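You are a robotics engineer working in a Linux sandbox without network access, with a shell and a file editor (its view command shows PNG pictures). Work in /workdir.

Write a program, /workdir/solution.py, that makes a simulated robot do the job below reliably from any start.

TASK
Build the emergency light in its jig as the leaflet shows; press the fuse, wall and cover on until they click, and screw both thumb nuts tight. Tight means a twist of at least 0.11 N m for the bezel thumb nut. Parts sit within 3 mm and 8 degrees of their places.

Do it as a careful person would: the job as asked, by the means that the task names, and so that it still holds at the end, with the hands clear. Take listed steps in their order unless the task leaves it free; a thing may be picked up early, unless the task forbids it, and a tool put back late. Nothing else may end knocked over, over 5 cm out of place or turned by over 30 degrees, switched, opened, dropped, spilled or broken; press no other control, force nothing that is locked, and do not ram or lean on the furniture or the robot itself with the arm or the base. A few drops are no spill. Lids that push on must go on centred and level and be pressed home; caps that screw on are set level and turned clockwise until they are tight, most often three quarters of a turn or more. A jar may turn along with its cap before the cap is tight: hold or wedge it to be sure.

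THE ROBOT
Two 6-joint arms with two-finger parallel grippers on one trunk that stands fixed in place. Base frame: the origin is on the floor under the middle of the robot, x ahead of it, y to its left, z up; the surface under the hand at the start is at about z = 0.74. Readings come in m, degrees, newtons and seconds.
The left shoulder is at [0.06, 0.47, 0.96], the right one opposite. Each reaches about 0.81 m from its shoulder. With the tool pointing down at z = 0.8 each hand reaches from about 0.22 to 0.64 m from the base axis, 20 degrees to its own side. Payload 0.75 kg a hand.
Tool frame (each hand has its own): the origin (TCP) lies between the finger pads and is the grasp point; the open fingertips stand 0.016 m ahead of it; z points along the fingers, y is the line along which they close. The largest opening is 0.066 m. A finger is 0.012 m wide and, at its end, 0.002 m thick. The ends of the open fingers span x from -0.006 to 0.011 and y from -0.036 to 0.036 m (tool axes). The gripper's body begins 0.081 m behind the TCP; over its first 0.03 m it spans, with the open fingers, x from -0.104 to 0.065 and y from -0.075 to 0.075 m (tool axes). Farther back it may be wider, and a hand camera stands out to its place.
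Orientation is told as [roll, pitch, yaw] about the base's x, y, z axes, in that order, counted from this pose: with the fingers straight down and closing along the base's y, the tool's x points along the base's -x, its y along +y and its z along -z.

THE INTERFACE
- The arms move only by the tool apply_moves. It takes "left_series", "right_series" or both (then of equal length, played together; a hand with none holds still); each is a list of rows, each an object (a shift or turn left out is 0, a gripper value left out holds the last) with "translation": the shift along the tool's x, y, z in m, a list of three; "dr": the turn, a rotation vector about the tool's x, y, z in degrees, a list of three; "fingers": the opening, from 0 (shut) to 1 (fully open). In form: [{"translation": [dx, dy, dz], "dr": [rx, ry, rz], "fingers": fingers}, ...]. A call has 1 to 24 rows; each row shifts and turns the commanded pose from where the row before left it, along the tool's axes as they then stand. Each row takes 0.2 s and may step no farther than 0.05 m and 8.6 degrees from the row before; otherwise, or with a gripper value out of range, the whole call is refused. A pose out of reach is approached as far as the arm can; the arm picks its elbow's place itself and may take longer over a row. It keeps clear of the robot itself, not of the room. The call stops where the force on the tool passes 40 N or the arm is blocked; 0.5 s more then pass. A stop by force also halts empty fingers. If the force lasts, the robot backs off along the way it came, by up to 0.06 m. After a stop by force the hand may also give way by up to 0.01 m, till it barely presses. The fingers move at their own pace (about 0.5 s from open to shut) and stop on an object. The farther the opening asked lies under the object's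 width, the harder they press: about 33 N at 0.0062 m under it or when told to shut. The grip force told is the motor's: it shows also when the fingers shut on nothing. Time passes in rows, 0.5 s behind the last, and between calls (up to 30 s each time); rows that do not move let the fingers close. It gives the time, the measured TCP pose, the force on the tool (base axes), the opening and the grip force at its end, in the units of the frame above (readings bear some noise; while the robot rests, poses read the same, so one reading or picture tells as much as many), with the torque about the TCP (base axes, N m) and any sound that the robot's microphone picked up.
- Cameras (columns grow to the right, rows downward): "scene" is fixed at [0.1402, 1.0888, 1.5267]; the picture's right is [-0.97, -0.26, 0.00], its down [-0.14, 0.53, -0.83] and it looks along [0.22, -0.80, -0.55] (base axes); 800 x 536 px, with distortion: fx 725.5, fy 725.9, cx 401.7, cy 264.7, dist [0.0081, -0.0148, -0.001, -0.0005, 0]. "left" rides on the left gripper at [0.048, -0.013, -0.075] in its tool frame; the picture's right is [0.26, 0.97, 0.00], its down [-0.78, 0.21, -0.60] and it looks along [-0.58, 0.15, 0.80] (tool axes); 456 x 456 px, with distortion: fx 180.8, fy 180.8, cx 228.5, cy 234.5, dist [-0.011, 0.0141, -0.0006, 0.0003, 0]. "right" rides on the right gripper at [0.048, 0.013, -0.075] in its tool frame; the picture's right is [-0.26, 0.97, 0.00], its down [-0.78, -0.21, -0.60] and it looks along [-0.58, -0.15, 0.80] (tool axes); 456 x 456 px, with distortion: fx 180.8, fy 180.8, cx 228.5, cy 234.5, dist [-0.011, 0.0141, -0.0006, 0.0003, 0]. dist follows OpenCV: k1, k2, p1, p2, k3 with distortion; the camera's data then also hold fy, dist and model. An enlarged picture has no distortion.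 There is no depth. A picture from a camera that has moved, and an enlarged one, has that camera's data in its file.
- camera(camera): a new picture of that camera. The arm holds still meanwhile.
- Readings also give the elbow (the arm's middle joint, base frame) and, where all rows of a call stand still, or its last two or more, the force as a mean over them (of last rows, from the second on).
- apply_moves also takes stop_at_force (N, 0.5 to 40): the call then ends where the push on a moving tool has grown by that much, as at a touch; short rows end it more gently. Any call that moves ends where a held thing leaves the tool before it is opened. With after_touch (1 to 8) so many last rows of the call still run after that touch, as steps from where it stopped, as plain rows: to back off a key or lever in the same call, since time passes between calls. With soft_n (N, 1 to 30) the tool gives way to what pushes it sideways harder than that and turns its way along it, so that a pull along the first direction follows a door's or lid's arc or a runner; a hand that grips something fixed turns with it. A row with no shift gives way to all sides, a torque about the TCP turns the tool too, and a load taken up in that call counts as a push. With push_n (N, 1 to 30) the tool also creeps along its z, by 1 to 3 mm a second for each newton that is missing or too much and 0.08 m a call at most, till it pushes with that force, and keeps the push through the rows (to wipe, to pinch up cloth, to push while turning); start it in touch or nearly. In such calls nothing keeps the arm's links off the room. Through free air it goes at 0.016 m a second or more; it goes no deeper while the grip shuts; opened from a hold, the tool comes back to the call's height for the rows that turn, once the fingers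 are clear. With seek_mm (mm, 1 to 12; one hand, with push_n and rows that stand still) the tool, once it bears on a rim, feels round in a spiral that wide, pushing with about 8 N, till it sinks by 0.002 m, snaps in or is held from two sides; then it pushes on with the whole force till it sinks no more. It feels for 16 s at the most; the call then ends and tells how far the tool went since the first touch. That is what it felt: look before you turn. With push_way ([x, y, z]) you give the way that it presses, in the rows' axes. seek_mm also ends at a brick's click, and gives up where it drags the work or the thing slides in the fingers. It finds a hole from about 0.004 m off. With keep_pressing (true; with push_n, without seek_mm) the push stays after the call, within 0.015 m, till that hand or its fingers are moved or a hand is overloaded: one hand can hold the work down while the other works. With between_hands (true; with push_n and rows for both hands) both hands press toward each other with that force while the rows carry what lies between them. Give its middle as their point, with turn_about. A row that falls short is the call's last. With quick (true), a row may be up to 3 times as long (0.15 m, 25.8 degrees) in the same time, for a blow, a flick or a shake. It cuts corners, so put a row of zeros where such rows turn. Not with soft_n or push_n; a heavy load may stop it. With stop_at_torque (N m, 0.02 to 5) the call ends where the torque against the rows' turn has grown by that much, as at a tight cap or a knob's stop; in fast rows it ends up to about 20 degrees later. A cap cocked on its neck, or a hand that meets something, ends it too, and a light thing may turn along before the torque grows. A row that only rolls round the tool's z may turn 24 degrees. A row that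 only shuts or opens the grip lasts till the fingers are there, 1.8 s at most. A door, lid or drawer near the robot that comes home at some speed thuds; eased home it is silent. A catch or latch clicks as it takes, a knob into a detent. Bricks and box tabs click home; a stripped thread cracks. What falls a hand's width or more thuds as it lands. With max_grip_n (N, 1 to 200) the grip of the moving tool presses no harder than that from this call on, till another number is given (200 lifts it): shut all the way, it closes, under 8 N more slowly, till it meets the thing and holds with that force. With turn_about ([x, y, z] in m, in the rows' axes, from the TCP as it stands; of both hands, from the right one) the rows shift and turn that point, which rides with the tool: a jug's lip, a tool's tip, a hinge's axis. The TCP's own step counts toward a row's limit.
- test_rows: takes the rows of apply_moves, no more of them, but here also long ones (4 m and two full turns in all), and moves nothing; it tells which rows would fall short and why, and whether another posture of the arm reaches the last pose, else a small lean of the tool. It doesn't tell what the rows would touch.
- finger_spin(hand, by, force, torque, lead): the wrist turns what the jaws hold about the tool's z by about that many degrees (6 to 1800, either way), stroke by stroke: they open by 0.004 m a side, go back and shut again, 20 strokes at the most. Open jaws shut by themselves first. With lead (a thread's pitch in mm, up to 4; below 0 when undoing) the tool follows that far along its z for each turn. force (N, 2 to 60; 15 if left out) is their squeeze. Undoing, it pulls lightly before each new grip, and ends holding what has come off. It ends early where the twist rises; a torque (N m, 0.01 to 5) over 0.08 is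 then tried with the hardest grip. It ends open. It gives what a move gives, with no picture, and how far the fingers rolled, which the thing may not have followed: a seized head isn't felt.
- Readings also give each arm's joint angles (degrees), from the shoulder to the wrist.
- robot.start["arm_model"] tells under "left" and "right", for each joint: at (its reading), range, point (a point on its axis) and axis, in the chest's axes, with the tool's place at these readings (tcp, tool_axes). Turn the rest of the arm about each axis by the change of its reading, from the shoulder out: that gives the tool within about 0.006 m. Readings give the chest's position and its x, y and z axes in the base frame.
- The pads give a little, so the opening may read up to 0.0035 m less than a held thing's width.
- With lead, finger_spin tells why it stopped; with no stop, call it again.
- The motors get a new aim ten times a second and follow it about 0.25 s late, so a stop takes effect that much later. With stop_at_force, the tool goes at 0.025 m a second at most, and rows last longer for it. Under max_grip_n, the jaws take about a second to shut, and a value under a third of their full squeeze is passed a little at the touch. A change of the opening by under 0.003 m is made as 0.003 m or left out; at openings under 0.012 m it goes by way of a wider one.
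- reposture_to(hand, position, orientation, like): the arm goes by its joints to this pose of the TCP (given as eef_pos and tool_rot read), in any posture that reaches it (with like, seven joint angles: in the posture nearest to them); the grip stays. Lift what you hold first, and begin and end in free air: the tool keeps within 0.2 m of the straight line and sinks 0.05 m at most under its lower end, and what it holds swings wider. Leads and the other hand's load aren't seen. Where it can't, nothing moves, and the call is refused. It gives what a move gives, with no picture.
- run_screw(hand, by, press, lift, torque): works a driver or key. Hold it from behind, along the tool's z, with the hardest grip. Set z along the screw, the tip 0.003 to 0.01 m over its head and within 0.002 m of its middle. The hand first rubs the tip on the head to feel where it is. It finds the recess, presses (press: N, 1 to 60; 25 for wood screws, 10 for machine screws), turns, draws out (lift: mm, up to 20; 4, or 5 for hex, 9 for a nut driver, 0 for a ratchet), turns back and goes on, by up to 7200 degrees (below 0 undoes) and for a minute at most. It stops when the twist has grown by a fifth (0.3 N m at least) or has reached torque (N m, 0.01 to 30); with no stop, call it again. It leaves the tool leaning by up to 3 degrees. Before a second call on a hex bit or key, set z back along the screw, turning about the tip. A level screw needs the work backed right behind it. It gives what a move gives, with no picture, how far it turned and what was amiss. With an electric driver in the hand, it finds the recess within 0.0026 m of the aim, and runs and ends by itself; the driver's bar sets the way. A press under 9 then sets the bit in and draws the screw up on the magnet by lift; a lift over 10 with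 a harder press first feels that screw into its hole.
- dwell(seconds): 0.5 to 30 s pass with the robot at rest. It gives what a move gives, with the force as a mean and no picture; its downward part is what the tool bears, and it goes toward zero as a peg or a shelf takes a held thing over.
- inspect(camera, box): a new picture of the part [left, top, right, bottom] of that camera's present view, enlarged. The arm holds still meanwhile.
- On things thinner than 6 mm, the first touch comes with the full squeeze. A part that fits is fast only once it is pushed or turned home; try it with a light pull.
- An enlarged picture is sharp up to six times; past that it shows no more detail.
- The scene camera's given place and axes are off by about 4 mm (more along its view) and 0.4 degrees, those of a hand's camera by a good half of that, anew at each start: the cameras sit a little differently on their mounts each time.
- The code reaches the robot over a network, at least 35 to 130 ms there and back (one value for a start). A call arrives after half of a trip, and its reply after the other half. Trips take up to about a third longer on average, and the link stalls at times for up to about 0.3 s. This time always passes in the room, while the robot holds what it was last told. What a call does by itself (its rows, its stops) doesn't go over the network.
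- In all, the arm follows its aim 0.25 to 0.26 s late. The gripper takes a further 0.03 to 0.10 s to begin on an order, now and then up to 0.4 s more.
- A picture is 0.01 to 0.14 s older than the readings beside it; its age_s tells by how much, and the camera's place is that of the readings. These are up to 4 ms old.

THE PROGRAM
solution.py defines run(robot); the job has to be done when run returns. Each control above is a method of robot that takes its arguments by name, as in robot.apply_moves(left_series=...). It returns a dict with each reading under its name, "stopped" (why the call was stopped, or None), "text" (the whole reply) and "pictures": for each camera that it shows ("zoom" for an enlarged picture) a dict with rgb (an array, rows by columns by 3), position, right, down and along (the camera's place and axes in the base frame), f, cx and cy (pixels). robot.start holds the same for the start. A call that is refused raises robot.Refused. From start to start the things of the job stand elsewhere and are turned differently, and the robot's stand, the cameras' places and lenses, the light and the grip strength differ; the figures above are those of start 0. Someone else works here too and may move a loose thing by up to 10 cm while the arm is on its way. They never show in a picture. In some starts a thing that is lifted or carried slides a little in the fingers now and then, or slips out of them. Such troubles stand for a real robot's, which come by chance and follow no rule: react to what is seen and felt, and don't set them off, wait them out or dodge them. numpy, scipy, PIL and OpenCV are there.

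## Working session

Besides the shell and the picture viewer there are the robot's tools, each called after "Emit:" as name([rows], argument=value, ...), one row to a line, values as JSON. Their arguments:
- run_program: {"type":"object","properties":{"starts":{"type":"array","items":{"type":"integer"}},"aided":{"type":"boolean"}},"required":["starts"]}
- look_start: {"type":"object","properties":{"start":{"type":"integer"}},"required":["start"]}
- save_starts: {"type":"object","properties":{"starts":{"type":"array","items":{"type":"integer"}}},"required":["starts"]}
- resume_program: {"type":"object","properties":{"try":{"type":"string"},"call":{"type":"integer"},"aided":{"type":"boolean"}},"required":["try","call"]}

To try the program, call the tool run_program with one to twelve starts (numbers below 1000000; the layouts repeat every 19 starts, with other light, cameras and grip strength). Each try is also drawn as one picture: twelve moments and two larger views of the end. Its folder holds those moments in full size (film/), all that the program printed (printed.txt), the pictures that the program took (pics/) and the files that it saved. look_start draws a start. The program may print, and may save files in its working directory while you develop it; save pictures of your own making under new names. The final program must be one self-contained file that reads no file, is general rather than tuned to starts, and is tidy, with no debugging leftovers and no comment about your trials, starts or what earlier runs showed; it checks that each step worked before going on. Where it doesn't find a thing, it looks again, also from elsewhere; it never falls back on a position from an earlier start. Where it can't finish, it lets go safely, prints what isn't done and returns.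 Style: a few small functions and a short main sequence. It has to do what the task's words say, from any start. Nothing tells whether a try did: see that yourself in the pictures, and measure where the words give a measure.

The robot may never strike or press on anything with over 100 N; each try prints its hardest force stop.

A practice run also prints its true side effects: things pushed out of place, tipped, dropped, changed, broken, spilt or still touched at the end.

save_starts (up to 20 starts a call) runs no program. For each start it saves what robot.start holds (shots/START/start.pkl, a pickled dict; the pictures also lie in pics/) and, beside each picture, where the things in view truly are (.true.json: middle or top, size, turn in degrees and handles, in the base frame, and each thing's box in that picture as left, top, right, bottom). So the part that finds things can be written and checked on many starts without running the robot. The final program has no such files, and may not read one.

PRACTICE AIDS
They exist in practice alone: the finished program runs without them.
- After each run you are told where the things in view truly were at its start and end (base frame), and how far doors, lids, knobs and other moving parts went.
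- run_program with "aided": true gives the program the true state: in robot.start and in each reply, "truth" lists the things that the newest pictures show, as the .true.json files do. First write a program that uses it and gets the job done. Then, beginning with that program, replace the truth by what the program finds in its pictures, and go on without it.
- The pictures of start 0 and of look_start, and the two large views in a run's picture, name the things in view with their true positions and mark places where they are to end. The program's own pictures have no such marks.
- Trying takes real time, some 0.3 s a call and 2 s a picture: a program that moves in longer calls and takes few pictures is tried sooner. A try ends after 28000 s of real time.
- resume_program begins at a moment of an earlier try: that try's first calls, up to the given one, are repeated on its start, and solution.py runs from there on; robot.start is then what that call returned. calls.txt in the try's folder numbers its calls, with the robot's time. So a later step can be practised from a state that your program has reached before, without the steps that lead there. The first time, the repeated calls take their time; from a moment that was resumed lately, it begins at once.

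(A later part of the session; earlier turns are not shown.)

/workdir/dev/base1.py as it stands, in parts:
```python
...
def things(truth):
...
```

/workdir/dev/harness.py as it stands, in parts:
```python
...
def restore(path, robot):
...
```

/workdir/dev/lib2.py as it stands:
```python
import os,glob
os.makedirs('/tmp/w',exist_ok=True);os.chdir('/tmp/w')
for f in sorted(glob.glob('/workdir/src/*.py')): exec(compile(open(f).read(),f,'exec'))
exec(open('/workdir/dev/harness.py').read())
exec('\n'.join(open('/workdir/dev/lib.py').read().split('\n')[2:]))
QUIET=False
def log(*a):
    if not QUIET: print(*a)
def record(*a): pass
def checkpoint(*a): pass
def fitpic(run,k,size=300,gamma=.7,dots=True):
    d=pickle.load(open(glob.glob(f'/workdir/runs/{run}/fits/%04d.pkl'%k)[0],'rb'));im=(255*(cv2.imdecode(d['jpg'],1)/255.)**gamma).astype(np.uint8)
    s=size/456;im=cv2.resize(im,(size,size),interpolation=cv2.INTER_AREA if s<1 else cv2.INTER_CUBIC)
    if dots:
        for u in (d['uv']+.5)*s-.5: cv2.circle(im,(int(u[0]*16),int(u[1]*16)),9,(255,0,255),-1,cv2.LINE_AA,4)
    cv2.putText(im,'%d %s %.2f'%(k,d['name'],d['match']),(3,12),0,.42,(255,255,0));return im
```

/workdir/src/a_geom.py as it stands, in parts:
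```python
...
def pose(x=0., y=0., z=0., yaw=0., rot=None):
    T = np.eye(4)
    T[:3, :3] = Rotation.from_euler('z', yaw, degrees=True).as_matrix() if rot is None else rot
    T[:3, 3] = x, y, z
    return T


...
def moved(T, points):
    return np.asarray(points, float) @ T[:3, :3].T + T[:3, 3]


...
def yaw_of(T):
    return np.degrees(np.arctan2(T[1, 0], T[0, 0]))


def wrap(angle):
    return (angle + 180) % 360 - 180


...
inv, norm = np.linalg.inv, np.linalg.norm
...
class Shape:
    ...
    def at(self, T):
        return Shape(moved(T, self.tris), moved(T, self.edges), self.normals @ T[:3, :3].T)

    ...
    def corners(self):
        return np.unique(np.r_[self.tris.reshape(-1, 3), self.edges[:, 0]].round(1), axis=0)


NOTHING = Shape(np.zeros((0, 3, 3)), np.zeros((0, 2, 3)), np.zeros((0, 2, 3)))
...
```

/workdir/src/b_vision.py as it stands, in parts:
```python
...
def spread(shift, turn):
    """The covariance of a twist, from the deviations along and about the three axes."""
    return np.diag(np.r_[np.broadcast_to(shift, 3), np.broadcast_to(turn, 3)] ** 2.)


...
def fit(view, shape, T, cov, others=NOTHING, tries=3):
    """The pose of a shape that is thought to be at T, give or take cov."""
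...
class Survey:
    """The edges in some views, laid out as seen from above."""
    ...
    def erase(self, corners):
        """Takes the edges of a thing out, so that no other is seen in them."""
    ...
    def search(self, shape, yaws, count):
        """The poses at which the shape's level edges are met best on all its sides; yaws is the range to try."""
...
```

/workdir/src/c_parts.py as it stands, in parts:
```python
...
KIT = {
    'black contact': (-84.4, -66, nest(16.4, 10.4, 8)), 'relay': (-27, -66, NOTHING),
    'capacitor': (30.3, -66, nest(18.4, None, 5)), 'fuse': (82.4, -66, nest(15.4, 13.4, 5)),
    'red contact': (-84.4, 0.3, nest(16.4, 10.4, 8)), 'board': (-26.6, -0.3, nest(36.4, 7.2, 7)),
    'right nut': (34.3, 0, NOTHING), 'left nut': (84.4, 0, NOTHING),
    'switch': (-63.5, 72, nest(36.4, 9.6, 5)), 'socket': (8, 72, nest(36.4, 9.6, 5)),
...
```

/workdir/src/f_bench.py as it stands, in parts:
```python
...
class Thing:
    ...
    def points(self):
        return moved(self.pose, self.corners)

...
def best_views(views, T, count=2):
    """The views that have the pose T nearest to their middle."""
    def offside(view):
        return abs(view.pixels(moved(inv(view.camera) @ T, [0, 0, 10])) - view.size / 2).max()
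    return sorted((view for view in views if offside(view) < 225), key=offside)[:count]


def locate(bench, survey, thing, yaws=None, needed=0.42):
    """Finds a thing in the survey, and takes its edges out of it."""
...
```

Emit:
run_program(starts=[10,11,12,13,14,15,16,17,18,0], aided=true)

```text
start 10: the program ran to its end; ended at 103 s after 93 calls; force stops 0; side effects: none; picture: runs/014_start10/film.png
truly, at the start (base frame, m): light chassis middle [0.296, 0.35, 0.759], turned -90.0 degrees; heat sink middle [0.303, 0.207, 0.754], turned -18.0 degrees; lamp lens middle [0.289, 0.094, 0.746], turned -108.0 degrees; reflector cup middle [0.44, 0.236, 0.756], turned -90.0 degrees; led module middle [0.584, 0.302, 0.748], turned -7.0 degrees; reflector cup middle [0.519, 0.025, 0.752], turned 177.0 degrees; led module middle [0.516, 0.172, 0.752], turned -90.0 degrees; lens bezel middle [0.509, -0.273, 0.75], turned 113.0 degrees; red battery contact middle [0.36, -0.144, 0.763], turned -91.0 degrees; black battery contact middle [0.292, -0.143, 0.763], turned -91.0 degrees; changeover relay middle [0.298, -0.2, 0.762], turned -91.0 degrees; charger board middle [0.362, -0.201, 0.757], turned -91.0 degrees; capacitor middle [0.297, -0.257, 0.757], turned -91.0 degrees; switch panel middle [0.442, -0.165, 0.761], turned -91.0 degrees; socket panel middle [0.438, -0.237, 0.761], turned -91.0 degrees; housing wall middle [0.404, 0.35, 0.772], turned -90.0 degrees
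truly, at the end (base frame, m): light chassis middle [0.296, 0.35, 0.759], turned -90.0 degrees; heat sink middle [0.303, 0.207, 0.754], turned -18.0 degrees; lamp lens middle [0.289, 0.094, 0.746], turned -108.0 degrees; reflector cup middle [0.44, 0.236, 0.756], turned -90.0 degrees; led module middle [0.584, 0.302, 0.748], turned -7.0 degrees; reflector cup middle [0.519, 0.025, 0.752], turned 177.0 degrees; led module middle [0.516, 0.172, 0.752], turned -90.0 degrees; lens bezel middle [0.509, -0.273, 0.75], turned 113.0 degrees; red battery contact middle [0.36, -0.144, 0.763], turned -91.0 degrees; black battery contact middle [0.292, -0.143, 0.763], turned -91.0 degrees; changeover relay middle [0.298, -0.2, 0.762], turned -91.0 degrees; charger board middle [0.362, -0.201, 0.757], turned -91.0 degrees; capacitor middle [0.297, -0.257, 0.757], turned -91.0 degrees; switch panel middle [0.442, -0.165, 0.761], turned -91.0 degrees; socket panel middle [0.438, -0.237, 0.761], turned -91.0 degrees; housing wall middle [0.404, 0.35, 0.772], turned -90.0 degrees
END calls 93 clock 102.5 real 259 cpu 49

start 11: the program ran to its end; ended at 100 s after 91 calls; force stops 0; side effects: none; picture: runs/014_start11/film.png
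truly, at the start (base frame, m): light chassis middle [0.294, 0.284, 0.759], turned -85.0 degrees; heat sink middle [0.295, 0.138, 0.754], turned -85.0 degrees; lamp lens middle [0.371, 0.144, 0.75], turned -85.0 degrees; reflector cup middle [0.446, 0.182, 0.756], turned -85.0 degrees; led module middle [0.546, 0.17, 0.752], turned -168.0 degrees; reflector cup middle [0.301, -0.059, 0.752], turned -10.0 degrees; led module middle [0.527, 0.124, 0.752], turned -85.0 degrees; lens bezel middle [0.493, -0.271, 0.75], turned -84.0 degrees; red battery contact middle [0.331, -0.205, 0.763], turned -84.0 degrees; black battery contact middle [0.264, -0.211, 0.763], turned -84.0 degrees; changeover relay middle [0.276, -0.267, 0.762], turned -84.0 degrees; charger board middle [0.339, -0.261, 0.757], turned -84.0 degrees; capacitor middle [0.281, -0.324, 0.757], turned -84.0 degrees; switch panel middle [0.415, -0.217, 0.761], turned -84.0 degrees; socket panel middle [0.419, -0.288, 0.761], turned -84.0 degrees; housing wall middle [0.401, 0.292, 0.772], turned -85.0 degrees
truly, at the end (base frame, m): light chassis middle [0.294, 0.284, 0.759], turned -85.0 degrees; heat sink middle [0.295, 0.138, 0.754], turned -85.0 degrees; lamp lens middle [0.371, 0.144, 0.75], turned -85.0 degrees; reflector cup middle [0.446, 0.182, 0.756], turned -85.0 degrees; led module middle [0.546, 0.17, 0.752], turned -168.0 degrees; reflector cup middle [0.301, -0.059, 0.752], turned -10.0 degrees; led module middle [0.527, 0.124, 0.752], turned -85.0 degrees; lens bezel middle [0.493, -0.271, 0.75], turned -84.0 degrees; red battery contact middle [0.331, -0.205, 0.763], turned -84.0 degrees; black battery contact middle [0.264, -0.211, 0.763], turned -84.0 degrees; changeover relay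 middle [0.276, -0.267, 0.762], turned -84.0 degrees; charger board middle [0.339, -0.261, 0.757], turned -84.0 degrees; capacitor middle [0.281, -0.324, 0.757], turned -84.0 degrees; switch panel middle [0.415, -0.217, 0.761], turned -84.0 degrees; socket panel middle [0.419, -0.288, 0.761], turned -84.0 degrees; housing wall middle [0.401, 0.292, 0.772], turned -85.0 degrees
END calls 91 clock 99.8 real 259 cpu 47

start 12: the program ran to its end; ended at 106 s after 94 calls; force stops 0; side effects: none; picture: runs/014_start12/film.png
truly, at the start (base frame, m): light chassis middle [0.296, 0.3, 0.759], turned -90.0 degrees; heat sink middle [0.334, 0.141, 0.754], turned 150.0 degrees; lamp lens middle [0.28, -0.036, 0.746], turned -102.0 degrees; reflector cup middle [0.44, 0.186, 0.756], turned -90.0 degrees; led module middle [0.542, 0.2, 0.752], turned -63.0 degrees; reflector cup middle [0.44, 0.122, 0.756], turned -90.0 degrees; led module middle [0.645, 0.266, 0.748], turned -178.0 degrees; lens bezel middle [0.513, -0.274, 0.75], turned -87.0 degrees; red battery contact middle [0.354, -0.2, 0.763], turned -87.0 degrees; black battery contact middle [0.286, -0.203, 0.763], turned -87.0 degrees; changeover relay middle [0.296, -0.26, 0.762], turned -87.0 degrees; charger board middle [0.36, -0.257, 0.757], turned -87.0 degrees; capacitor middle [0.299, -0.317, 0.757], turned -87.0 degrees; switch panel middle [0.437, -0.216, 0.761], turned -87.0 degrees; socket panel middle [0.438, -0.288, 0.761], turned -87.0 degrees; housing wall middle [0.404, 0.3, 0.772], turned -90.0 degrees
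truly, at the end (base frame, m): light chassis middle [0.296, 0.3, 0.759], turned -90.0 degrees; heat sink middle [0.334, 0.141, 0.754], turned 150.0 degrees; lamp lens middle [0.28, -0.036, 0.746], turned -102.0 degrees; reflector cup middle [0.44, 0.186, 0.756], turned -90.0 degrees; led module middle [0.542, 0.2, 0.752], turned -63.0 degrees; reflector cup middle [0.44, 0.122, 0.756], turned -90.0 degrees; led module middle [0.645, 0.266, 0.748], turned -178.0 degrees; lens bezel middle [0.513, -0.274, 0.75], turned -87.0 degrees; red battery contact middle [0.354, -0.2, 0.763], turned -87.0 degrees; black battery contact middle [0.286, -0.203, 0.763], turned -87.0 degrees; changeover relay middle [0.296, -0.26, 0.762], turned -87.0 degrees; charger board middle [0.36, -0.257, 0.757], turned -87.0 degrees; capacitor middle [0.299, -0.317, 0.757], turned -87.0 degrees; switch panel middle [0.437, -0.216, 0.761], turned -87.0 degrees; socket panel middle [0.438, -0.288, 0.761], turned -87.0 degrees; housing wall middle [0.404, 0.3, 0.772], turned -90.0 degrees
END calls 94 clock 105.9 real 256 cpu 50

start 13: the program ran to its end; ended at 111 s after 93 calls; force stops 0; side effects: none; picture: runs/014_start13/film.png
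truly, at the start (base frame, m): light chassis middle [0.346, 0.25, 0.759], turned -90.0 degrees; heat sink middle [0.336, 0.104, 0.754], turned -90.0 degrees; lamp lens middle [0.412, 0.104, 0.75], turned -90.0 degrees; reflector cup middle [0.49, 0.136, 0.756], turned -90.0 degrees; led module middle [0.637, 0.193, 0.748], turned -87.0 degrees; reflector cup middle [0.333, -0.048, 0.752], turned -91.0 degrees; led module middle [0.578, 0.152, 0.752], turned -107.0 degrees; lens bezel middle [0.545, -0.341, 0.75], turned -96.0 degrees; red battery contact middle [0.401, -0.243, 0.763], turned -96.0 degrees; black battery contact middle [0.333, -0.235, 0.763], turned -96.0 degrees; changeover relay middle [0.333, -0.292, 0.762], turned -96.0 degrees; charger board middle [0.397, -0.3, 0.757], turned -96.0 degrees; capacitor middle [0.327, -0.349, 0.757], turned -96.0 degrees; switch panel middle [0.48, -0.272, 0.761], turned -96.0 degrees; socket panel middle [0.469, -0.343, 0.761], turned -96.0 degrees; housing wall middle [0.454, 0.25, 0.772], turned -90.0 degrees
truly, at the end (base frame, m): light chassis middle [0.346, 0.25, 0.759], turned -90.0 degrees; heat sink middle [0.336, 0.104, 0.754], turned -90.0 degrees; lamp lens middle [0.412, 0.104, 0.75], turned -90.0 degrees; reflector cup middle [0.49, 0.136, 0.756], turned -90.0 degrees; led module middle [0.637, 0.193, 0.748], turned -87.0 degrees; reflector cup middle [0.333, -0.048, 0.752], turned -91.0 degrees; led module middle [0.578, 0.152, 0.752], turned -107.0 degrees; lens bezel middle [0.545, -0.341, 0.75], turned -96.0 degrees; red battery contact middle [0.401, -0.243, 0.763], turned -96.0 degrees; black battery contact middle [0.333, -0.235, 0.763], turned -96.0 degrees; changeover relay middle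 [0.333, -0.292, 0.762], turned -96.0 degrees; charger board middle [0.397, -0.3, 0.757], turned -96.0 degrees; capacitor middle [0.327, -0.349, 0.757], turned -96.0 degrees; switch panel middle [0.48, -0.272, 0.761], turned -96.0 degrees; socket panel middle [0.469, -0.343, 0.761], turned -96.0 degrees; housing wall middle [0.454, 0.25, 0.772], turned -90.0 degrees
END calls 93 clock 110.6 real 260 cpu 49

start 14: the program ran to its end; ended at 106 s after 92 calls; force stops 0; side effects: none; picture: runs/014_start14/film.png
truly, at the start (base frame, m): light chassis middle [0.296, 0.35, 0.759], turned -90.0 degrees; heat sink middle [0.294, 0.069, 0.75], turned 125.0 degrees; lamp lens middle [0.331, 0.206, 0.75], turned -16.0 degrees; reflector cup middle [0.44, 0.236, 0.756], turned -90.0 degrees; led module middle [0.49, 0.24, 0.752], turned -76.0 degrees; reflector cup middle [0.531, 0.051, 0.752], turned 54.0 degrees; led module middle [0.501, 0.185, 0.752], turned 77.0 degrees; lens bezel middle [0.501, -0.228, 0.75], turned -89.0 degrees; red battery contact middle [0.345, -0.147, 0.763], turned -89.0 degrees; black battery contact middle [0.277, -0.148, 0.763], turned -89.0 degrees; changeover relay middle [0.284, -0.205, 0.762], turned -89.0 degrees; charger board middle [0.348, -0.204, 0.757], turned -89.0 degrees; capacitor middle [0.285, -0.262, 0.757], turned -89.0 degrees; switch panel middle [0.428, -0.166, 0.761], turned -89.0 degrees; socket panel middle [0.426, -0.238, 0.761], turned -89.0 degrees; housing wall middle [0.404, 0.35, 0.772], turned -90.0 degrees
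truly, at the end (base frame, m): light chassis middle [0.296, 0.35, 0.759], turned -90.0 degrees; heat sink middle [0.294, 0.069, 0.75], turned 125.0 degrees; lamp lens middle [0.331, 0.206, 0.75], turned -16.0 degrees; reflector cup middle [0.44, 0.236, 0.756], turned -90.0 degrees; led module middle [0.49, 0.24, 0.752], turned -76.0 degrees; reflector cup middle [0.531, 0.051, 0.752], turned 54.0 degrees; led module middle [0.501, 0.185, 0.752], turned 77.0 degrees; lens bezel middle [0.501, -0.228, 0.75], turned -89.0 degrees; red battery contact middle [0.345, -0.147, 0.763], turned -89.0 degrees; black battery contact middle [0.277, -0.148, 0.763], turned -89.0 degrees; changeover relay middle [0.284, -0.205, 0.762], turned -89.0 degrees; charger board middle [0.348, -0.204, 0.757], turned -89.0 degrees; capacitor middle [0.285, -0.262, 0.757], turned -89.0 degrees; switch panel middle [0.428, -0.166, 0.761], turned -89.0 degrees; socket panel middle [0.426, -0.238, 0.761], turned -89.0 degrees; housing wall middle [0.404, 0.35, 0.772], turned -90.0 degrees
END calls 92 clock 106.0 real 245 cpu 47

start 15: the program ran to its end; ended at 105 s after 92 calls; force stops 0; side effects: none; picture: runs/014_start15/film.png
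truly, at the start (base frame, m): light chassis middle [0.396, 0.2, 0.759], turned -90.0 degrees; heat sink middle [0.448, 0.054, 0.754], turned 46.0 degrees; lamp lens middle [0.399, -0.059, 0.746], turned 177.0 degrees; reflector cup middle [0.54, 0.086, 0.756], turned -90.0 degrees; led module middle [0.622, 0.072, 0.752], turned 25.0 degrees; reflector cup middle [0.63, -0.149, 0.752], turned -74.0 degrees; led module middle [0.6, 0.01, 0.752], turned -122.0 degrees; lens bezel middle [0.605, -0.371, 0.75], turned -85.0 degrees; red battery contact middle [0.444, -0.302, 0.763], turned -85.0 degrees; black battery contact middle [0.377, -0.308, 0.763], turned -85.0 degrees; changeover relay middle [0.388, -0.364, 0.762], turned -85.0 degrees; charger board middle [0.452, -0.359, 0.757], turned -85.0 degrees; capacitor middle [0.393, -0.421, 0.757], turned -85.0 degrees; switch panel middle [0.528, -0.315, 0.761], turned -85.0 degrees; socket panel middle [0.531, -0.387, 0.761], turned -85.0 degrees; housing wall middle [0.504, 0.2, 0.772], turned -90.0 degrees
truly, at the end (base frame, m): light chassis middle [0.396, 0.2, 0.759], turned -90.0 degrees; heat sink middle [0.448, 0.054, 0.754], turned 46.0 degrees; lamp lens middle [0.399, -0.059, 0.746], turned 177.0 degrees; reflector cup middle [0.54, 0.086, 0.756], turned -90.0 degrees; led module middle [0.622, 0.072, 0.752], turned 25.0 degrees; reflector cup middle [0.63, -0.149, 0.752], turned -74.0 degrees; led module middle [0.6, 0.01, 0.752], turned -122.0 degrees; lens bezel middle [0.605, -0.371, 0.75], turned -85.0 degrees; red battery contact middle [0.444, -0.302, 0.763], turned -85.0 degrees; black battery contact middle [0.377, -0.308, 0.763], turned -85.0 degrees; changeover relay middle [0.388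, -0.364, 0.762], turned -85.0 degrees; charger board middle [0.452, -0.359, 0.757], turned -85.0 degrees; capacitor middle [0.393, -0.421, 0.757], turned -85.0 degrees; switch panel middle [0.528, -0.315, 0.761], turned -85.0 degrees; socket panel middle [0.531, -0.387, 0.761], turned -85.0 degrees; housing wall middle [0.504, 0.2, 0.772], turned -90.0 degrees
END calls 92 clock 104.4 real 252 cpu 51

start 16: the program ran to its end; ended at 110 s after 93 calls; force stops 0; side effects: none; picture: runs/014_start16/film.png
truly, at the start (base frame, m): light chassis middle [0.296, 0.2, 0.759], turned -90.0 degrees; heat sink middle [0.286, 0.054, 0.754], turned -90.0 degrees; lamp lens middle [0.548, -0.085, 0.746], turned -53.0 degrees; reflector cup middle [0.44, 0.086, 0.756], turned -90.0 degrees; led module middle [0.518, 0.009, 0.752], turned 17.0 degrees; reflector cup middle [0.303, -0.066, 0.752], turned -18.0 degrees; led module middle [0.59, 0.182, 0.748], turned -19.0 degrees; lens bezel middle [0.652, -0.443, 0.746], turned -88.0 degrees; red battery contact middle [0.347, -0.301, 0.763], turned -91.0 degrees; black battery contact middle [0.279, -0.301, 0.763], turned -91.0 degrees; changeover relay middle [0.285, -0.358, 0.762], turned -91.0 degrees; charger board middle [0.349, -0.358, 0.757], turned -91.0 degrees; capacitor middle [0.285, -0.415, 0.757], turned -91.0 degrees; switch panel middle [0.429, -0.322, 0.761], turned -91.0 degrees; socket panel middle [0.426, -0.394, 0.761], turned -91.0 degrees; housing wall middle [0.404, 0.2, 0.772], turned -90.0 degrees
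truly, at the end (base frame, m): light chassis middle [0.296, 0.2, 0.759], turned -90.0 degrees; heat sink middle [0.286, 0.054, 0.754], turned -90.0 degrees; lamp lens middle [0.548, -0.085, 0.746], turned -53.0 degrees; reflector cup middle [0.44, 0.086, 0.756], turned -90.0 degrees; led module middle [0.518, 0.009, 0.752], turned 17.0 degrees; reflector cup middle [0.303, -0.066, 0.752], turned -18.0 degrees; led module middle [0.59, 0.182, 0.748], turned -19.0 degrees; lens bezel middle [0.652, -0.443, 0.746], turned -88.0 degrees; red battery contact middle [0.347, -0.301, 0.763], turned -91.0 degrees; black battery contact middle [0.279, -0.301, 0.763], turned -91.0 degrees; changeover relay middle [0.285, -0.358, 0.762], turned -91.0 degrees; charger board middle [0.349, -0.358, 0.757], turned -91.0 degrees; capacitor middle [0.285, -0.415, 0.757], turned -91.0 degrees; switch panel middle [0.429, -0.322, 0.761], turned -91.0 degrees; socket panel middle [0.426, -0.394, 0.761], turned -91.0 degrees; housing wall middle [0.404, 0.2, 0.772], turned -90.0 degrees
END calls 93 clock 109.8 real 260 cpu 48

start 17: the program ran to its end; ended at 109 s after 93 calls; force stops 0; side effects: none; picture: runs/014_start17/film.png
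truly, at the start (base frame, m): light chassis middle [0.331, 0.366, 0.759], turned -94.0 degrees; heat sink middle [0.334, 0.045, 0.75], turned 13.0 degrees; lamp lens middle [0.387, 0.216, 0.75], turned -94.0 degrees; reflector cup middle [0.467, 0.243, 0.756], turned -94.0 degrees; led module middle [0.535, 0.231, 0.752], turned -127.0 degrees; reflector cup middle [0.484, 0.17, 0.756], turned -7.0 degrees; led module middle [0.698, 0.258, 0.748], turned -35.0 degrees; lens bezel middle [0.545, -0.241, 0.75], turned -92.0 degrees; red battery contact middle [0.394, -0.153, 0.763], turned -92.0 degrees; black battery contact middle [0.326, -0.151, 0.763], turned -92.0 degrees; changeover relay middle [0.33, -0.208, 0.762], turned -92.0 degrees; charger board middle [0.394, -0.21, 0.757], turned -92.0 degrees; capacitor middle [0.328, -0.265, 0.757], turned -92.0 degrees; switch panel middle [0.475, -0.176, 0.761], turned -92.0 degrees; socket panel middle [0.47, -0.248, 0.761], turned -92.0 degrees; housing wall middle [0.439, 0.359, 0.772], turned -94.0 degrees
truly, at the end (base frame, m): light chassis middle [0.331, 0.366, 0.759], turned -94.0 degrees; heat sink middle [0.334, 0.045, 0.75], turned 13.0 degrees; lamp lens middle [0.387, 0.216, 0.75], turned -94.0 degrees; reflector cup middle [0.467, 0.243, 0.756], turned -94.0 degrees; led module middle [0.535, 0.231, 0.752], turned -127.0 degrees; reflector cup middle [0.484, 0.17, 0.756], turned -7.0 degrees; led module middle [0.698, 0.258, 0.748], turned -35.0 degrees; lens bezel middle [0.545, -0.241, 0.75], turned -92.0 degrees; red battery contact middle [0.394, -0.153, 0.763], turned -92.0 degrees; black battery contact middle [0.326, -0.151, 0.763], turned -92.0 degrees; changeover relay middle [0.33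, -0.208, 0.762], turned -92.0 degrees; charger board middle [0.394, -0.21, 0.757], turned -92.0 degrees; capacitor middle [0.328, -0.265, 0.757], turned -92.0 degrees; switch panel middle [0.475, -0.176, 0.761], turned -92.0 degrees; socket panel middle [0.47, -0.248, 0.761], turned -92.0 degrees; housing wall middle [0.439, 0.359, 0.772], turned -94.0 degrees
END calls 93 clock 108.7 real 262 cpu 49

start 18: the program ran to its end; ended at 103 s after 93 calls; force stops 0; side effects: none; picture: runs/014_start18/film.png
truly, at the start (base frame, m): light chassis middle [0.346, 0.35, 0.759], turned -90.0 degrees; heat sink middle [0.357, 0.072, 0.75], turned 114.0 degrees; lamp lens middle [0.391, 0.184, 0.75], turned 21.0 degrees; reflector cup middle [0.49, 0.236, 0.756], turned -90.0 degrees; led module middle [0.594, 0.224, 0.752], turned -40.0 degrees; reflector cup middle [0.583, 0.025, 0.752], turned -148.0 degrees; led module middle [0.539, 0.247, 0.752], turned -115.0 degrees; lens bezel middle [0.544, -0.194, 0.75], turned 92.0 degrees; red battery contact middle [0.395, -0.15, 0.763], turned -93.0 degrees; black battery contact middle [0.327, -0.146, 0.763], turned -93.0 degrees; changeover relay middle [0.331, -0.203, 0.762], turned -93.0 degrees; charger board middle [0.395, -0.207, 0.757], turned -93.0 degrees; capacitor middle [0.328, -0.26, 0.757], turned -93.0 degrees; switch panel middle [0.476, -0.174, 0.761], turned -93.0 degrees; socket panel middle [0.47, -0.246, 0.761], turned -93.0 degrees; housing wall middle [0.454, 0.35, 0.772], turned -90.0 degrees
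truly, at the end (base frame, m): light chassis middle [0.346, 0.35, 0.759], turned -90.0 degrees; heat sink middle [0.357, 0.072, 0.75], turned 114.0 degrees; lamp lens middle [0.391, 0.184, 0.75], turned 21.0 degrees; reflector cup middle [0.49, 0.236, 0.756], turned -90.0 degrees; led module middle [0.594, 0.224, 0.752], turned -40.0 degrees; reflector cup middle [0.583, 0.025, 0.752], turned -148.0 degrees; led module middle [0.539, 0.247, 0.752], turned -115.0 degrees; red battery contact middle [0.395, -0.15, 0.763], turned -93.0 degrees; black battery contact middle [0.327, -0.146, 0.763], turned -93.0 degrees; changeover relay middle [0.331, -0.203, 0.762], turned -93.0 degrees; charger board middle [0.395, -0.207, 0.757], turned -93.0 degrees; capacitor middle [0.328, -0.26, 0.757], turned -93.0 degrees; housing wall middle [0.454, 0.35, 0.772], turned -90.0 degrees; lamp cover middle [0.562, 0.35, 0.785], turned -90.0 degrees; cartridge fuse middle [0.325, -0.312, 0.756], turned -93.0 degrees; bezel thumb nut middle [0.394, -0.268, 0.754], turned -93.0 degrees
END calls 93 clock 102.4 real 247 cpu 48

start 0: the program ran to its end; ended at 103 s after 92 calls; force stops 0; side effects: none; picture: runs/014_start0/film.png
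truly, at the start (base frame, m): light chassis middle [0.346, 0.35, 0.759], turned -90.0 degrees; heat sink middle [0.335, 0.009, 0.75], turned -120.0 degrees; lamp lens middle [0.412, 0.204, 0.75], turned -90.0 degrees; reflector cup middle [0.49, 0.236, 0.756], turned -90.0 degrees; led module middle [0.639, 0.294, 0.748], turned 173.0 degrees; reflector cup middle [0.575, -0.04, 0.752], turned 43.0 degrees; led module middle [0.549, 0.195, 0.752], turned 0.0 degrees; lens bezel middle [0.538, -0.22, 0.75], turned -84.0 degrees; red battery contact middle [0.376, -0.154, 0.763], turned -84.0 degrees; black battery contact middle [0.308, -0.161, 0.763], turned -84.0 degrees; changeover relay middle [0.321, -0.217, 0.762], turned -84.0 degrees; charger board middle [0.384, -0.21, 0.757], turned -84.0 degrees; capacitor middle [0.327, -0.274, 0.757], turned -84.0 degrees; switch panel middle [0.46, -0.165, 0.761], turned -84.0 degrees; housing wall middle [0.454, 0.35, 0.772], turned -90.0 degrees; lamp cover middle [0.562, 0.35, 0.785], turned -90.0 degrees
truly, at the end (base frame, m): light chassis middle [0.346, 0.35, 0.759], turned -90.0 degrees; heat sink middle [0.335, 0.009, 0.75], turned -120.0 degrees; lamp lens middle [0.412, 0.204, 0.75], turned -90.0 degrees; reflector cup middle [0.49, 0.236, 0.756], turned -90.0 degrees; led module middle [0.639, 0.294, 0.748], turned 173.0 degrees; reflector cup middle [0.575, -0.04, 0.752], turned 43.0 degrees; led module middle [0.549, 0.195, 0.752], turned 0.0 degrees; lens bezel middle [0.538, -0.22, 0.75], turned -84.0 degrees; red battery contact middle [0.376, -0.154, 0.763], turned -84.0 degrees; black battery contact middle [0.308, -0.161, 0.763], turned -84.0 degrees; changeover relay middle [0.321, -0.217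, 0.762], turned -84.0 degrees; charger board middle [0.384, -0.21, 0.757], turned -84.0 degrees; capacitor middle [0.327, -0.274, 0.757], turned -84.0 degrees; switch panel middle [0.46, -0.165, 0.761], turned -84.0 degrees; housing wall middle [0.454, 0.35, 0.772], turned -90.0 degrees; lamp cover middle [0.562, 0.35, 0.785], turned -90.0 degrees
END calls 92 clock 103.1 real 264 cpu 49
```

```bash
cd /workdir
cat > dev/t6.py <<'E'
exec(open('/workdir/dev/lib2.py').read())
NAMES={'light chassis':'chassis','heat sink':'sink','lamp lens':'lens','reflector cup':'cup','led module':'led','lens bezel':'bezel','red battery contact':'red contact','black battery contact':'black contact','changeover relay':'relay','charger board':'board','capacitor':'capacitor','switch panel':'switch','socket panel':'socket','housing wall':'wall','lamp cover':'cover','cartridge fuse':'fuse','bezel thumb nut':'nut','light jig':'jig'}
def rundir(s): return '/workdir/runs/%s_start%d'%('013' if 1<=s<=9 else '014',s)
def compare(b,truth,verbose=False):
    rows=[]
    for (n,c),t in truth.items():
        if n not in NAMES: continue
        k=NAMES[n];c=np.array(c)*1000
        cand=[x for x in b.things.values() if x.name.endswith(k) and x.pose is not None]
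        if not cand: rows.append((k,None,c,None));continue
        x=min(cand,key=lambda x:norm(x.pose[:2,3]-c[:2]))
        mid=moved(x.pose,(x.corners.min(0)+x.corners.max(0))/2)
        rows.append((k,mid-c,c,wrap((yaw_of(x.pose)-t['turn'] if 'turn' in t else 0)*360/x.kind.period)*x.kind.period/360 if x.kind.period>15 else 0))
    return rows
if __name__=='__main__':
  for s in range(19):
    b,_,truth=restore(rundir(s)+'/ck_stock.pkl',None)
    if s==0: print(list(truth.values())[0], {k[0] for k in truth})
    rows=compare(b,truth)
    med=np.median([r[1] for r in rows if r[1] is not None],0)
    j=b.things['jig'].pose;l=inv(j)@b.things['leaflet'].pose
    print(s,'jig',j[:2,3].round(),round(yaw_of(j)),'leaf',l[:2,3].round(),round(yaw_of(l)),'med',med.round(1),'missing',[t.name for t in b.things.values() if t.pose is None],'bad',[(k,None if d is None else (d-med).round().tolist(),c[:2].tolist()) for k,d,c,y in rows if d is None or norm((d-med)[:2])>6])
E
export OMP_NUM_THREADS=1 OPENBLAS_NUM_THREADS=1; timeout 300 python dev/t6.py
```

```text
{'name': 'light chassis', 'centre': [0.346, 0.35, 0.759], 'size': [0.138, 0.077, 0.03], 'yaw': -90.0, 'tilt': 0, 'foot_top_z': [0.744, 0.774], 'call': 92} {'capacitor', 'heat sink', 'led module', 'reflector cup', 'lamp cover', 'lamp lens', 'changeover relay', 'charger board', 'black battery contact', 'lens bezel', 'housing wall', 'red battery contact', 'light chassis', 'socket panel', 'switch panel'}
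0 jig [479.  16.] -90 leaf [-25. 170.] -3 med [ 5.4 -3.3  0. ] missing [] bad []
1 jig [479.  20.] -90 leaf [-47. 203.] -7 med [ 5.2  0.3 -0.1] missing [] bad []
2 jig [424. -31.] -90 leaf [ 51. 212.] 12 med [ 1.3 -0.7 -0.1] missing [] bad []
3 jig [425.  22.] -90 leaf [ 86. 196.] 2 med [ 1.2  2.5 -0.1] missing [] bad []
4 jig [425. -27.] -90 leaf [  0. 215.] -7 med [-0.8  3.3  0. ] missing [] bad []
5 jig [478.  22.] -90 leaf [ 35. 182.] 0 med [ 5.4  2.3 -0.2] missing ['nests', 'black contact', 'red contact', 'board', 'relay', 'fuse', 'capacitor', 'socket', 'switch', 'left nut', 'right nut'] bad [('red contact', None, [395.0, -149.0]), ('black contact', None, [327.0, -150.0]), ('relay', None, [334.0, -207.0]), ('board', None, [398.0, -206.0]), ('capacitor', None, [335.0, -264.0]), ('switch', None, [477.0, -167.0]), ('socket', None, [476.0, -239.0])]
6 jig [425. -34.] -91 leaf [-23. 209.] -3 med [ 1.7 -3.9  0. ] missing [] bad []
7 jig [467. -35.] -91 leaf [ 55. 222.] 10 med [-7.2 -4.4  0. ] missing [] bad [('chassis', [6.0, 2.0, 0.0], [346.0, 300.0]), ('wall', [6.0, 0.0, -0.0], [454.0, 300.0])]
8 jig [523.  21.] -90 leaf [ -8. 191.] -8 med [-0.4  0.7  0. ] missing [] bad []
9 jig [471. -30.] -91 leaf [-48. 199.] -3 med [ 0.7 -0.7 -0.7] missing ['nests', 'black contact', 'red contact', 'board', 'relay', 'fuse', 'capacitor', 'socket', 'switch', 'left nut', 'right nut'] bad [('bezel', [-7.0, -1.0, -0.0], [563.0, -353.0]), ('red contact', None, [400.0, -211.0]), ('black contact', None, [332.0, -216.0]), ('relay', None, [343.0, -272.0]), ('board', None, [407.0, -268.0]), ('capacitor', None, [346.0, -329.0]), ('switch', None, [484.0, -226.0]), ('socket', None, [486.0, -298.0])]
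10 jig [421.  20.] -90 leaf [ 27. 197.] 0 med [-2.3  0.2  0. ] missing [] bad []
11 jig [421. -31.] -90 leaf [ 53. 212.] -9 med [-1.5 -0.7 -0.7] missing ['nests', 'black contact', 'red contact', 'board', 'relay', 'fuse', 'capacitor', 'socket', 'switch', 'left nut', 'right nut'] bad [('red contact', None, [331.0, -205.0]), ('black contact', None, [264.0, -211.0]), ('relay', None, [276.0, -267.0]), ('board', None, [339.0, -261.0]), ('capacitor', None, [281.0, -324.0]), ('switch', None, [415.0, -217.0]), ('socket', None, [419.0, -288.0])]
12 jig [427. -34.] -91 leaf [ 19. 218.] 7 med [ 1.8 -3.9  0. ] missing [] bad []
13 jig [479. -80.] -90 leaf [-58. 215.] -5 med [ 5.2 -0.8  0. ] missing [] bad []
14 jig [424.  21.] -90 leaf [-38. 203.] -12 med [0.2 1.3 0. ] missing [] bad []
15 jig [ 521. -134.] -90 leaf [-29. 200.] 7 med [-3.7 -4.3  0. ] missing [] bad []
16 jig [ 423. -129.] -90 leaf [-17. 200.] 5 med [-0.9  0.5  0. ] missing [] bad []
17 jig [475.  18.] -90 leaf [ 47. 185.] -9 med [ 0.5 -1.2 -0.1] missing [] bad []
18 jig [476.  27.] -89 leaf [ 32. 179.] 0 med [3.1 6.8 0. ] missing [] bad []
```

```bash
cd /workdir && grep -h "kit" runs/01[34]_start*/log.txt | cut -c1-150; grep -h locate runs/013_start9/log.txt | cut -c1-200;  grep -h "locate lens" runs/01[34]_start*/log.txt | cut -c1-200
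```

```text
[93 108] kit [(0.63, 728), (0.57, 726), (0.66, 604)] [ 418.58 -248.43  743.47] -81.03516060500672
[91 104] kit [(0.55, 1016), (0.58, 926)] [ 360.94 -281.93  743.27] -89.94163152654153
[93 110] kit [(0.5, 1047), (0.55, 1039)] [ 354.71 -241.8   742.79] -86.4848275399868
[92 106] kit [(0.5, 1055), (0.52, 1049)] [ 342.75 -271.45  742.76] -88.69467670281978
[93 108] kit [(0.24, 825), (0.25, 592)] [ 333.97 -183.25  742.59] -93.77003047289378
[92 101] kit [(0.57, 979), (0.61, 902)] [ 356.23 -298.38  744.72] -86.83802627753057
[92 103] kit [(0.5, 742), (0.57, 744), (0.56, 425)] [ 380.24 -298.66  744.17] -85.12226046700451
[92 112] kit [(0.45, 733), (0.47, 641), (0.43, 815)] [ 438.08 -241.85  741.57] -84.47459466538733
[91 106] kit [(0.25, 581), (0.26, 554)] [ 331.39 -345.29  741.12] 87.88160508493509
[92 103] kit [(0.49, 757), (0.57, 689), (0.54, 502)] [ 391.7  -239.01  742.91] -84.97377394314753
[93 102] kit [(0.55, 1044), (0.58, 986)] [ 359.5  -226.9   743.56] -90.94157110278863
[91 100] kit [(0.23, 751), (0.24, 744)] [ 336.65 -315.34  740.28] 99.05464106199486
[94 106] kit [(0.57, 1040), (0.64, 940)] [ 360.65 -285.95  744.42] -87.7133421328142
[93 111] kit [(0.43, 568), (0.49, 547)] [ 399.32 -327.64  743.54] -96.08023480777756
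[92 106] kit [(0.64, 1049), (0.66, 1029)] [ 352.9  -227.65  743.56] -89.13598275774221
[92 104] kit [(0.67, 654), (0.74, 258), (0.6, 291)] [ 449.76 -389.96  743.9 ] -86.00962582039799
[93 110] kit [(0.69, 656)] [ 350.16 -384.79  743.92] -90.60075160486775
[93 109] kit [(0.57, 697), (0.64, 665), (0.59, 657)] [ 392.83 -237.15  743.16] -92.6414206461934
[93 102] kit [(0.55, 629), (0.6, 676), (0.54, 525)] [ 401.28 -226.11  743.72] -92.39694990691336
[91 106] locate chassis [(0.54, 0.53, 346.0, 301.0, 744.0), (0.21, 0.18, 559.0, 294.0, 742.0), (0.26, 0.17, 457.0, 288.0, 742.0)]
[91 106] locate wall [(0.75, 0.51, 457.0, 300.0, 744.0), (0.29, 0.33, 556.0, 294.0, 742.0), (0.34, 0.15, 562.0, -348.0, 742.0)]
[91 106] locate cover [(0.53, 0.48, 562.0, 298.0, 742.0), (0.31, 0.22, 553.0, -357.0, 742.0), (0.35, 0.19, 598.0, 18.0, 742.0)]
[91 106] locate sink [(0.66, 0.5, 596.0, 18.0, 740.0), (0.22, 0.22, 408.0, -354.0, 742.0), (0.38, 0.2, 556.0, -358.0, 742.0)]
[91 106] locate bezel [(0.79, 0.36, 557.0, -354.0, 743.0), (0.21, 0.13, 562.0, -540.0, 742.0), (0.27, 0.13, 352.0, 39.0, 742.0)]
[91 106] locate left cup [(0.76, 0.77, 351.0, 31.0, 740.0), (0.69, 0.55, 491.0, 185.0, 743.0), (0.19, 0.29, 549.0, -548.0, 742.0)]
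[91 106] locate right cup [(0.69, 0.55, 491.0, 185.0, 743.0), (0.19, 0.29, 549.0, -548.0, 742.0), (0.28, 0.24, 645.0, 264.0, 742.0)]
[91 106] locate left led [(0.68, 0.75, 644.0, 265.0, 737.0), (0.58, 0.7, 630.0, 118.0, 739.0), (0.29, 0.57, 411.0, -381.0, 742.0)]
[91 106] locate right led [(0.58, 0.7, 630.0, 118.0, 739.0), (0.29, 0.57, 411.0, -381.0, 742.0), (0.35, 0.49, 407.0, -331.0, 742.0)]
[91 106] locate lens [(0.74, 0.23, 413.0, 154.0, 743.0), (0.25, 0.16, 552.0, -550.0, 742.0), (0.34, 0.15, 364.0, -272.0, 742.0)]
[93 108] locate lens [(0.58, 0.17, 415.0, 191.0, 742.0), (0.26, 0.11, 576.0, -488.0, 742.0), (0.35, 0.11, 708.0, -388.0, 742.0)]
[91 104] locate lens [(0.73, 0.2, 363.0, 154.0, 742.0), (0.21, 0.11, 520.0, -530.0, 742.0), (0.3, 0.1, 450.0, 196.0, 742.0)]
[93 110] locate lens [(0.7, 0.3, 304.0, 4.0, 739.0), (0.21, 0.19, 524.0, -480.0, 742.0), (0.21, 0.11, 658.0, -390.0, 742.0)]
[92 106] locate lens [(0.63, 0.24, 543.0, 26.0, 738.0), (0.18, 0.17, 516.0, -532.0, 742.0), (0.19, 0.14, 650.0, -446.0, 742.0)]
[93 108] locate lens [(0.72, 0.34, 368.0, 90.0, 741.0), (0.26, 0.13, 344.0, -232.0, 742.0), (0.21, 0.13, 328.0, -194.0, 742.0)]
[92 101] locate lens [(0.67, 0.19, 366.0, 151.0, 742.0), (0.2, 0.17, 518.0, -538.0, 742.0), (0.18, 0.12, 650.0, -452.0, 742.0)]
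[92 103] locate lens [(0.7, 0.23, 325.0, -22.0, 738.0), (0.24, 0.15, 550.0, -550.0, 742.0), (0.2, 0.12, 692.0, -450.0, 742.0)]
[92 112] locate lens [(0.61, 0.2, 391.0, 221.0, 744.0), (0.2, 0.16, 688.0, -446.0, 742.0), (0.18, 0.15, 622.0, -486.0, 742.0)]
[91 106] locate lens [(0.74, 0.23, 413.0, 154.0, 743.0), (0.25, 0.16, 552.0, -550.0, 742.0), (0.34, 0.15, 364.0, -272.0, 742.0)]
[92 103] locate lens [(0.7, 0.22, 419.0, 199.0, 741.0), (0.22, 0.11, 574.0, -492.0, 742.0), (0.27, 0.09, 704.0, -394.0, 742.0)]
[93 102] locate lens [(0.79, 0.37, 287.0, 94.0, 739.0), (0.18, 0.18, 518.0, -482.0, 742.0), (0.23, 0.13, 448.0, 246.0, 742.0)]
[91 100] locate lens [(0.2, 0.16, 516.0, -534.0, 742.0), (0.61, 0.15, 369.0, 143.0, 743.0), (0.33, 0.14, 334.0, -382.0, 742.0)]
[94 106] locate lens [(0.69, 0.23, 283.0, -40.0, 737.0), (0.21, 0.14, 514.0, -538.0, 742.0), (0.22, 0.1, 650.0, -454.0, 742.0)]
[93 111] locate lens [(0.72, 0.18, 417.0, 104.0, 743.0), (0.21, 0.1, 706.0, -494.0, 742.0), (0.25, 0.1, 284.0, -406.0, 742.0)]
[92 106] locate lens [(0.2, 0.17, 522.0, -482.0, 742.0), (0.71, 0.16, 330.0, 205.0, 741.0), (0.34, 0.12, 656.0, -392.0, 742.0)]
[92 104] locate lens [(0.66, 0.25, 397.0, -62.0, 740.0), (0.22, 0.11, 690.0, -562.0, 742.0), (0.23, 0.11, 690.0, -594.0, 742.0)]
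[93 110] locate lens [(0.72, 0.31, 547.0, -84.0, 737.0), (0.41, 0.15, 525.0, -54.0, 740.0), (0.25, 0.11, 654.0, -546.0, 742.0)]
[93 109] locate lens [(0.72, 0.23, 390.0, 215.0, 743.0), (0.22, 0.14, 568.0, -490.0, 742.0), (0.25, 0.11, 700.0, -390.0, 742.0)]
[93 102] locate lens [(0.7, 0.23, 392.0, 190.0, 744.0), (0.23, 0.14, 578.0, -482.0, 742.0), (0.24, 0.11, 712.0, -378.0, 742.0)]
```

```bash
cd /workdir && cat > dev/t7.py <<'E'
import sys
exec(open('/workdir/dev/t6.py').read().split("if __name__")[0])
QUIET=True
for s in map(int,sys.argv[1:]):
    b,shots,truth=restore(rundir(s)+'/ck_shots.pkl',None)
    sv=Survey([v for v,_,_ in shots]);sv.erase(b.things['jig'].points())
    for n in ('chassis','wall','cover'): locate(b,sv,b.things[n])
    things = {name: b.things[name] for name in KIT}
    pattern = sum((things[name].shape.at(pose(x, y)) for name, (x, y, _) in KIT.items()), NOTHING)
    tb=[t for (n,c),t in truth.items() if n=='charger board'][0]
    T0=pose(*np.array(tb['centre'][:2])*1000,744,tb['yaw'])@pose(26.6,.3)
    print(s,'true',T0[:2,3],tb['yaw'])
    for sc,T in sv.search(pattern,(0,360),5):
        fits = [fit(view, pattern, T, spread([3, 3, 2], [0.4, 0.4, 1.5])) for view in best_views(sv.views, T, 2)]
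        print('  %.3f'%sc,T[:2,3],round(yaw_of(T)),[(round(float(f.match),2),f.points) for f in fits])
E
export OMP_NUM_THREADS=1 OPENBLAS_NUM_THREADS=1; timeout 300 python dev/t7.py 5 9 13 & timeout 300 python dev/t7.py 11 8 4 > /tmp/o2; wait; cat /tmp/o2
```

```text
5 true [ 398.76 -232.59] -89.0
  0.129 [ 337. -183.] -95 [(0.24, 825), (0.25, 592)]
  0.097 [ 406. -225.] -86 [(0.61, 677), (0.65, 648)]
  0.095 [583. 162.] -82 [(0.24, 743), (0.23, 628)]
  0.092 [ 337. -285.] 81 [(0.23, 899), (0.24, 888)]
  0.086 [ 724. -105.] 107 [(0.26, 549), (0.31, 489)]
9 true [ 409.15 -294.51] -86.0
  0.109 [ 331. -339.] 88 [(0.25, 581), (0.26, 554)]
  0.106 [ 349. -417.] 96 [(0.22, 839)]
  0.096 [ 406. -294.] -88 [(0.5, 665), (0.58, 611)]
  0.090 [ 601. -432.] 103 [(0.24, 938)]
  0.088 [730. -75.] 103 [(0.26, 613), (0.28, 593)]
13 true [ 394.52 -326.49] -96.0
  0.179 [ 400. -327.] -95 [(0.43, 568), (0.49, 547)]
  0.134 [ 328. -390.] 90 [(0.27, 848)]
  0.102 [ 265. -378.] 88 [(0.28, 529)]
  0.097 [ 523. -288.] 153 [(0.24, 1026), (0.22, 854)]
  0.096 [ 334. -312.] 85 [(0.24, 609), (0.23, 790)]
11 true [ 342.08 -287.42] -84.0
  0.102 [ 343. -315.] 96 [(0.23, 751), (0.24, 744)]
  0.097 [ 565. -216.] 173 [(0.23, 566), (0.24, 795)]
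  0.093 [ 340. -243.] -95 [(0.24, 1030), (0.23, 1071)]
  0.092 [ 292. -414.] 101 [(0.25, 656)]
  0.084 [718.  54.] 79 [(0.29, 732), (0.31, 618)]
8 true [ 437.08 -242.42] -84.0
  0.169 [ 436. -243.] -84 [(0.45, 733), (0.47, 641)]
  0.109 [ 361. -300.] -158 [(0.18, 941), (0.2, 906)]
  0.103 [ 373. -219.] -84 [(0.2, 955), (0.23, 833)]
  0.101 [ 661. -411.] -51 [(0.21, 640)]
  0.094 [334.  93.] 118 [(0.2, 678), (0.28, 425)]
4 true [ 340.76 -275.59] -89.0
  0.154 [ 340. -267.] -84 [(0.5, 1055), (0.52, 1049)]
  0.110 [ 553. -189.] -169 [(0.21, 527), (0.21, 565)]
  0.097 [ 280. -327.] 96 [(0.33, 470), (0.24, 466)]
  0.095 [ 484. -261.] 99 [(0.21, 934), (0.22, 944)]
  0.088 [ 391. -219.] 26 [(0.22, 776), (0.18, 803)]
```

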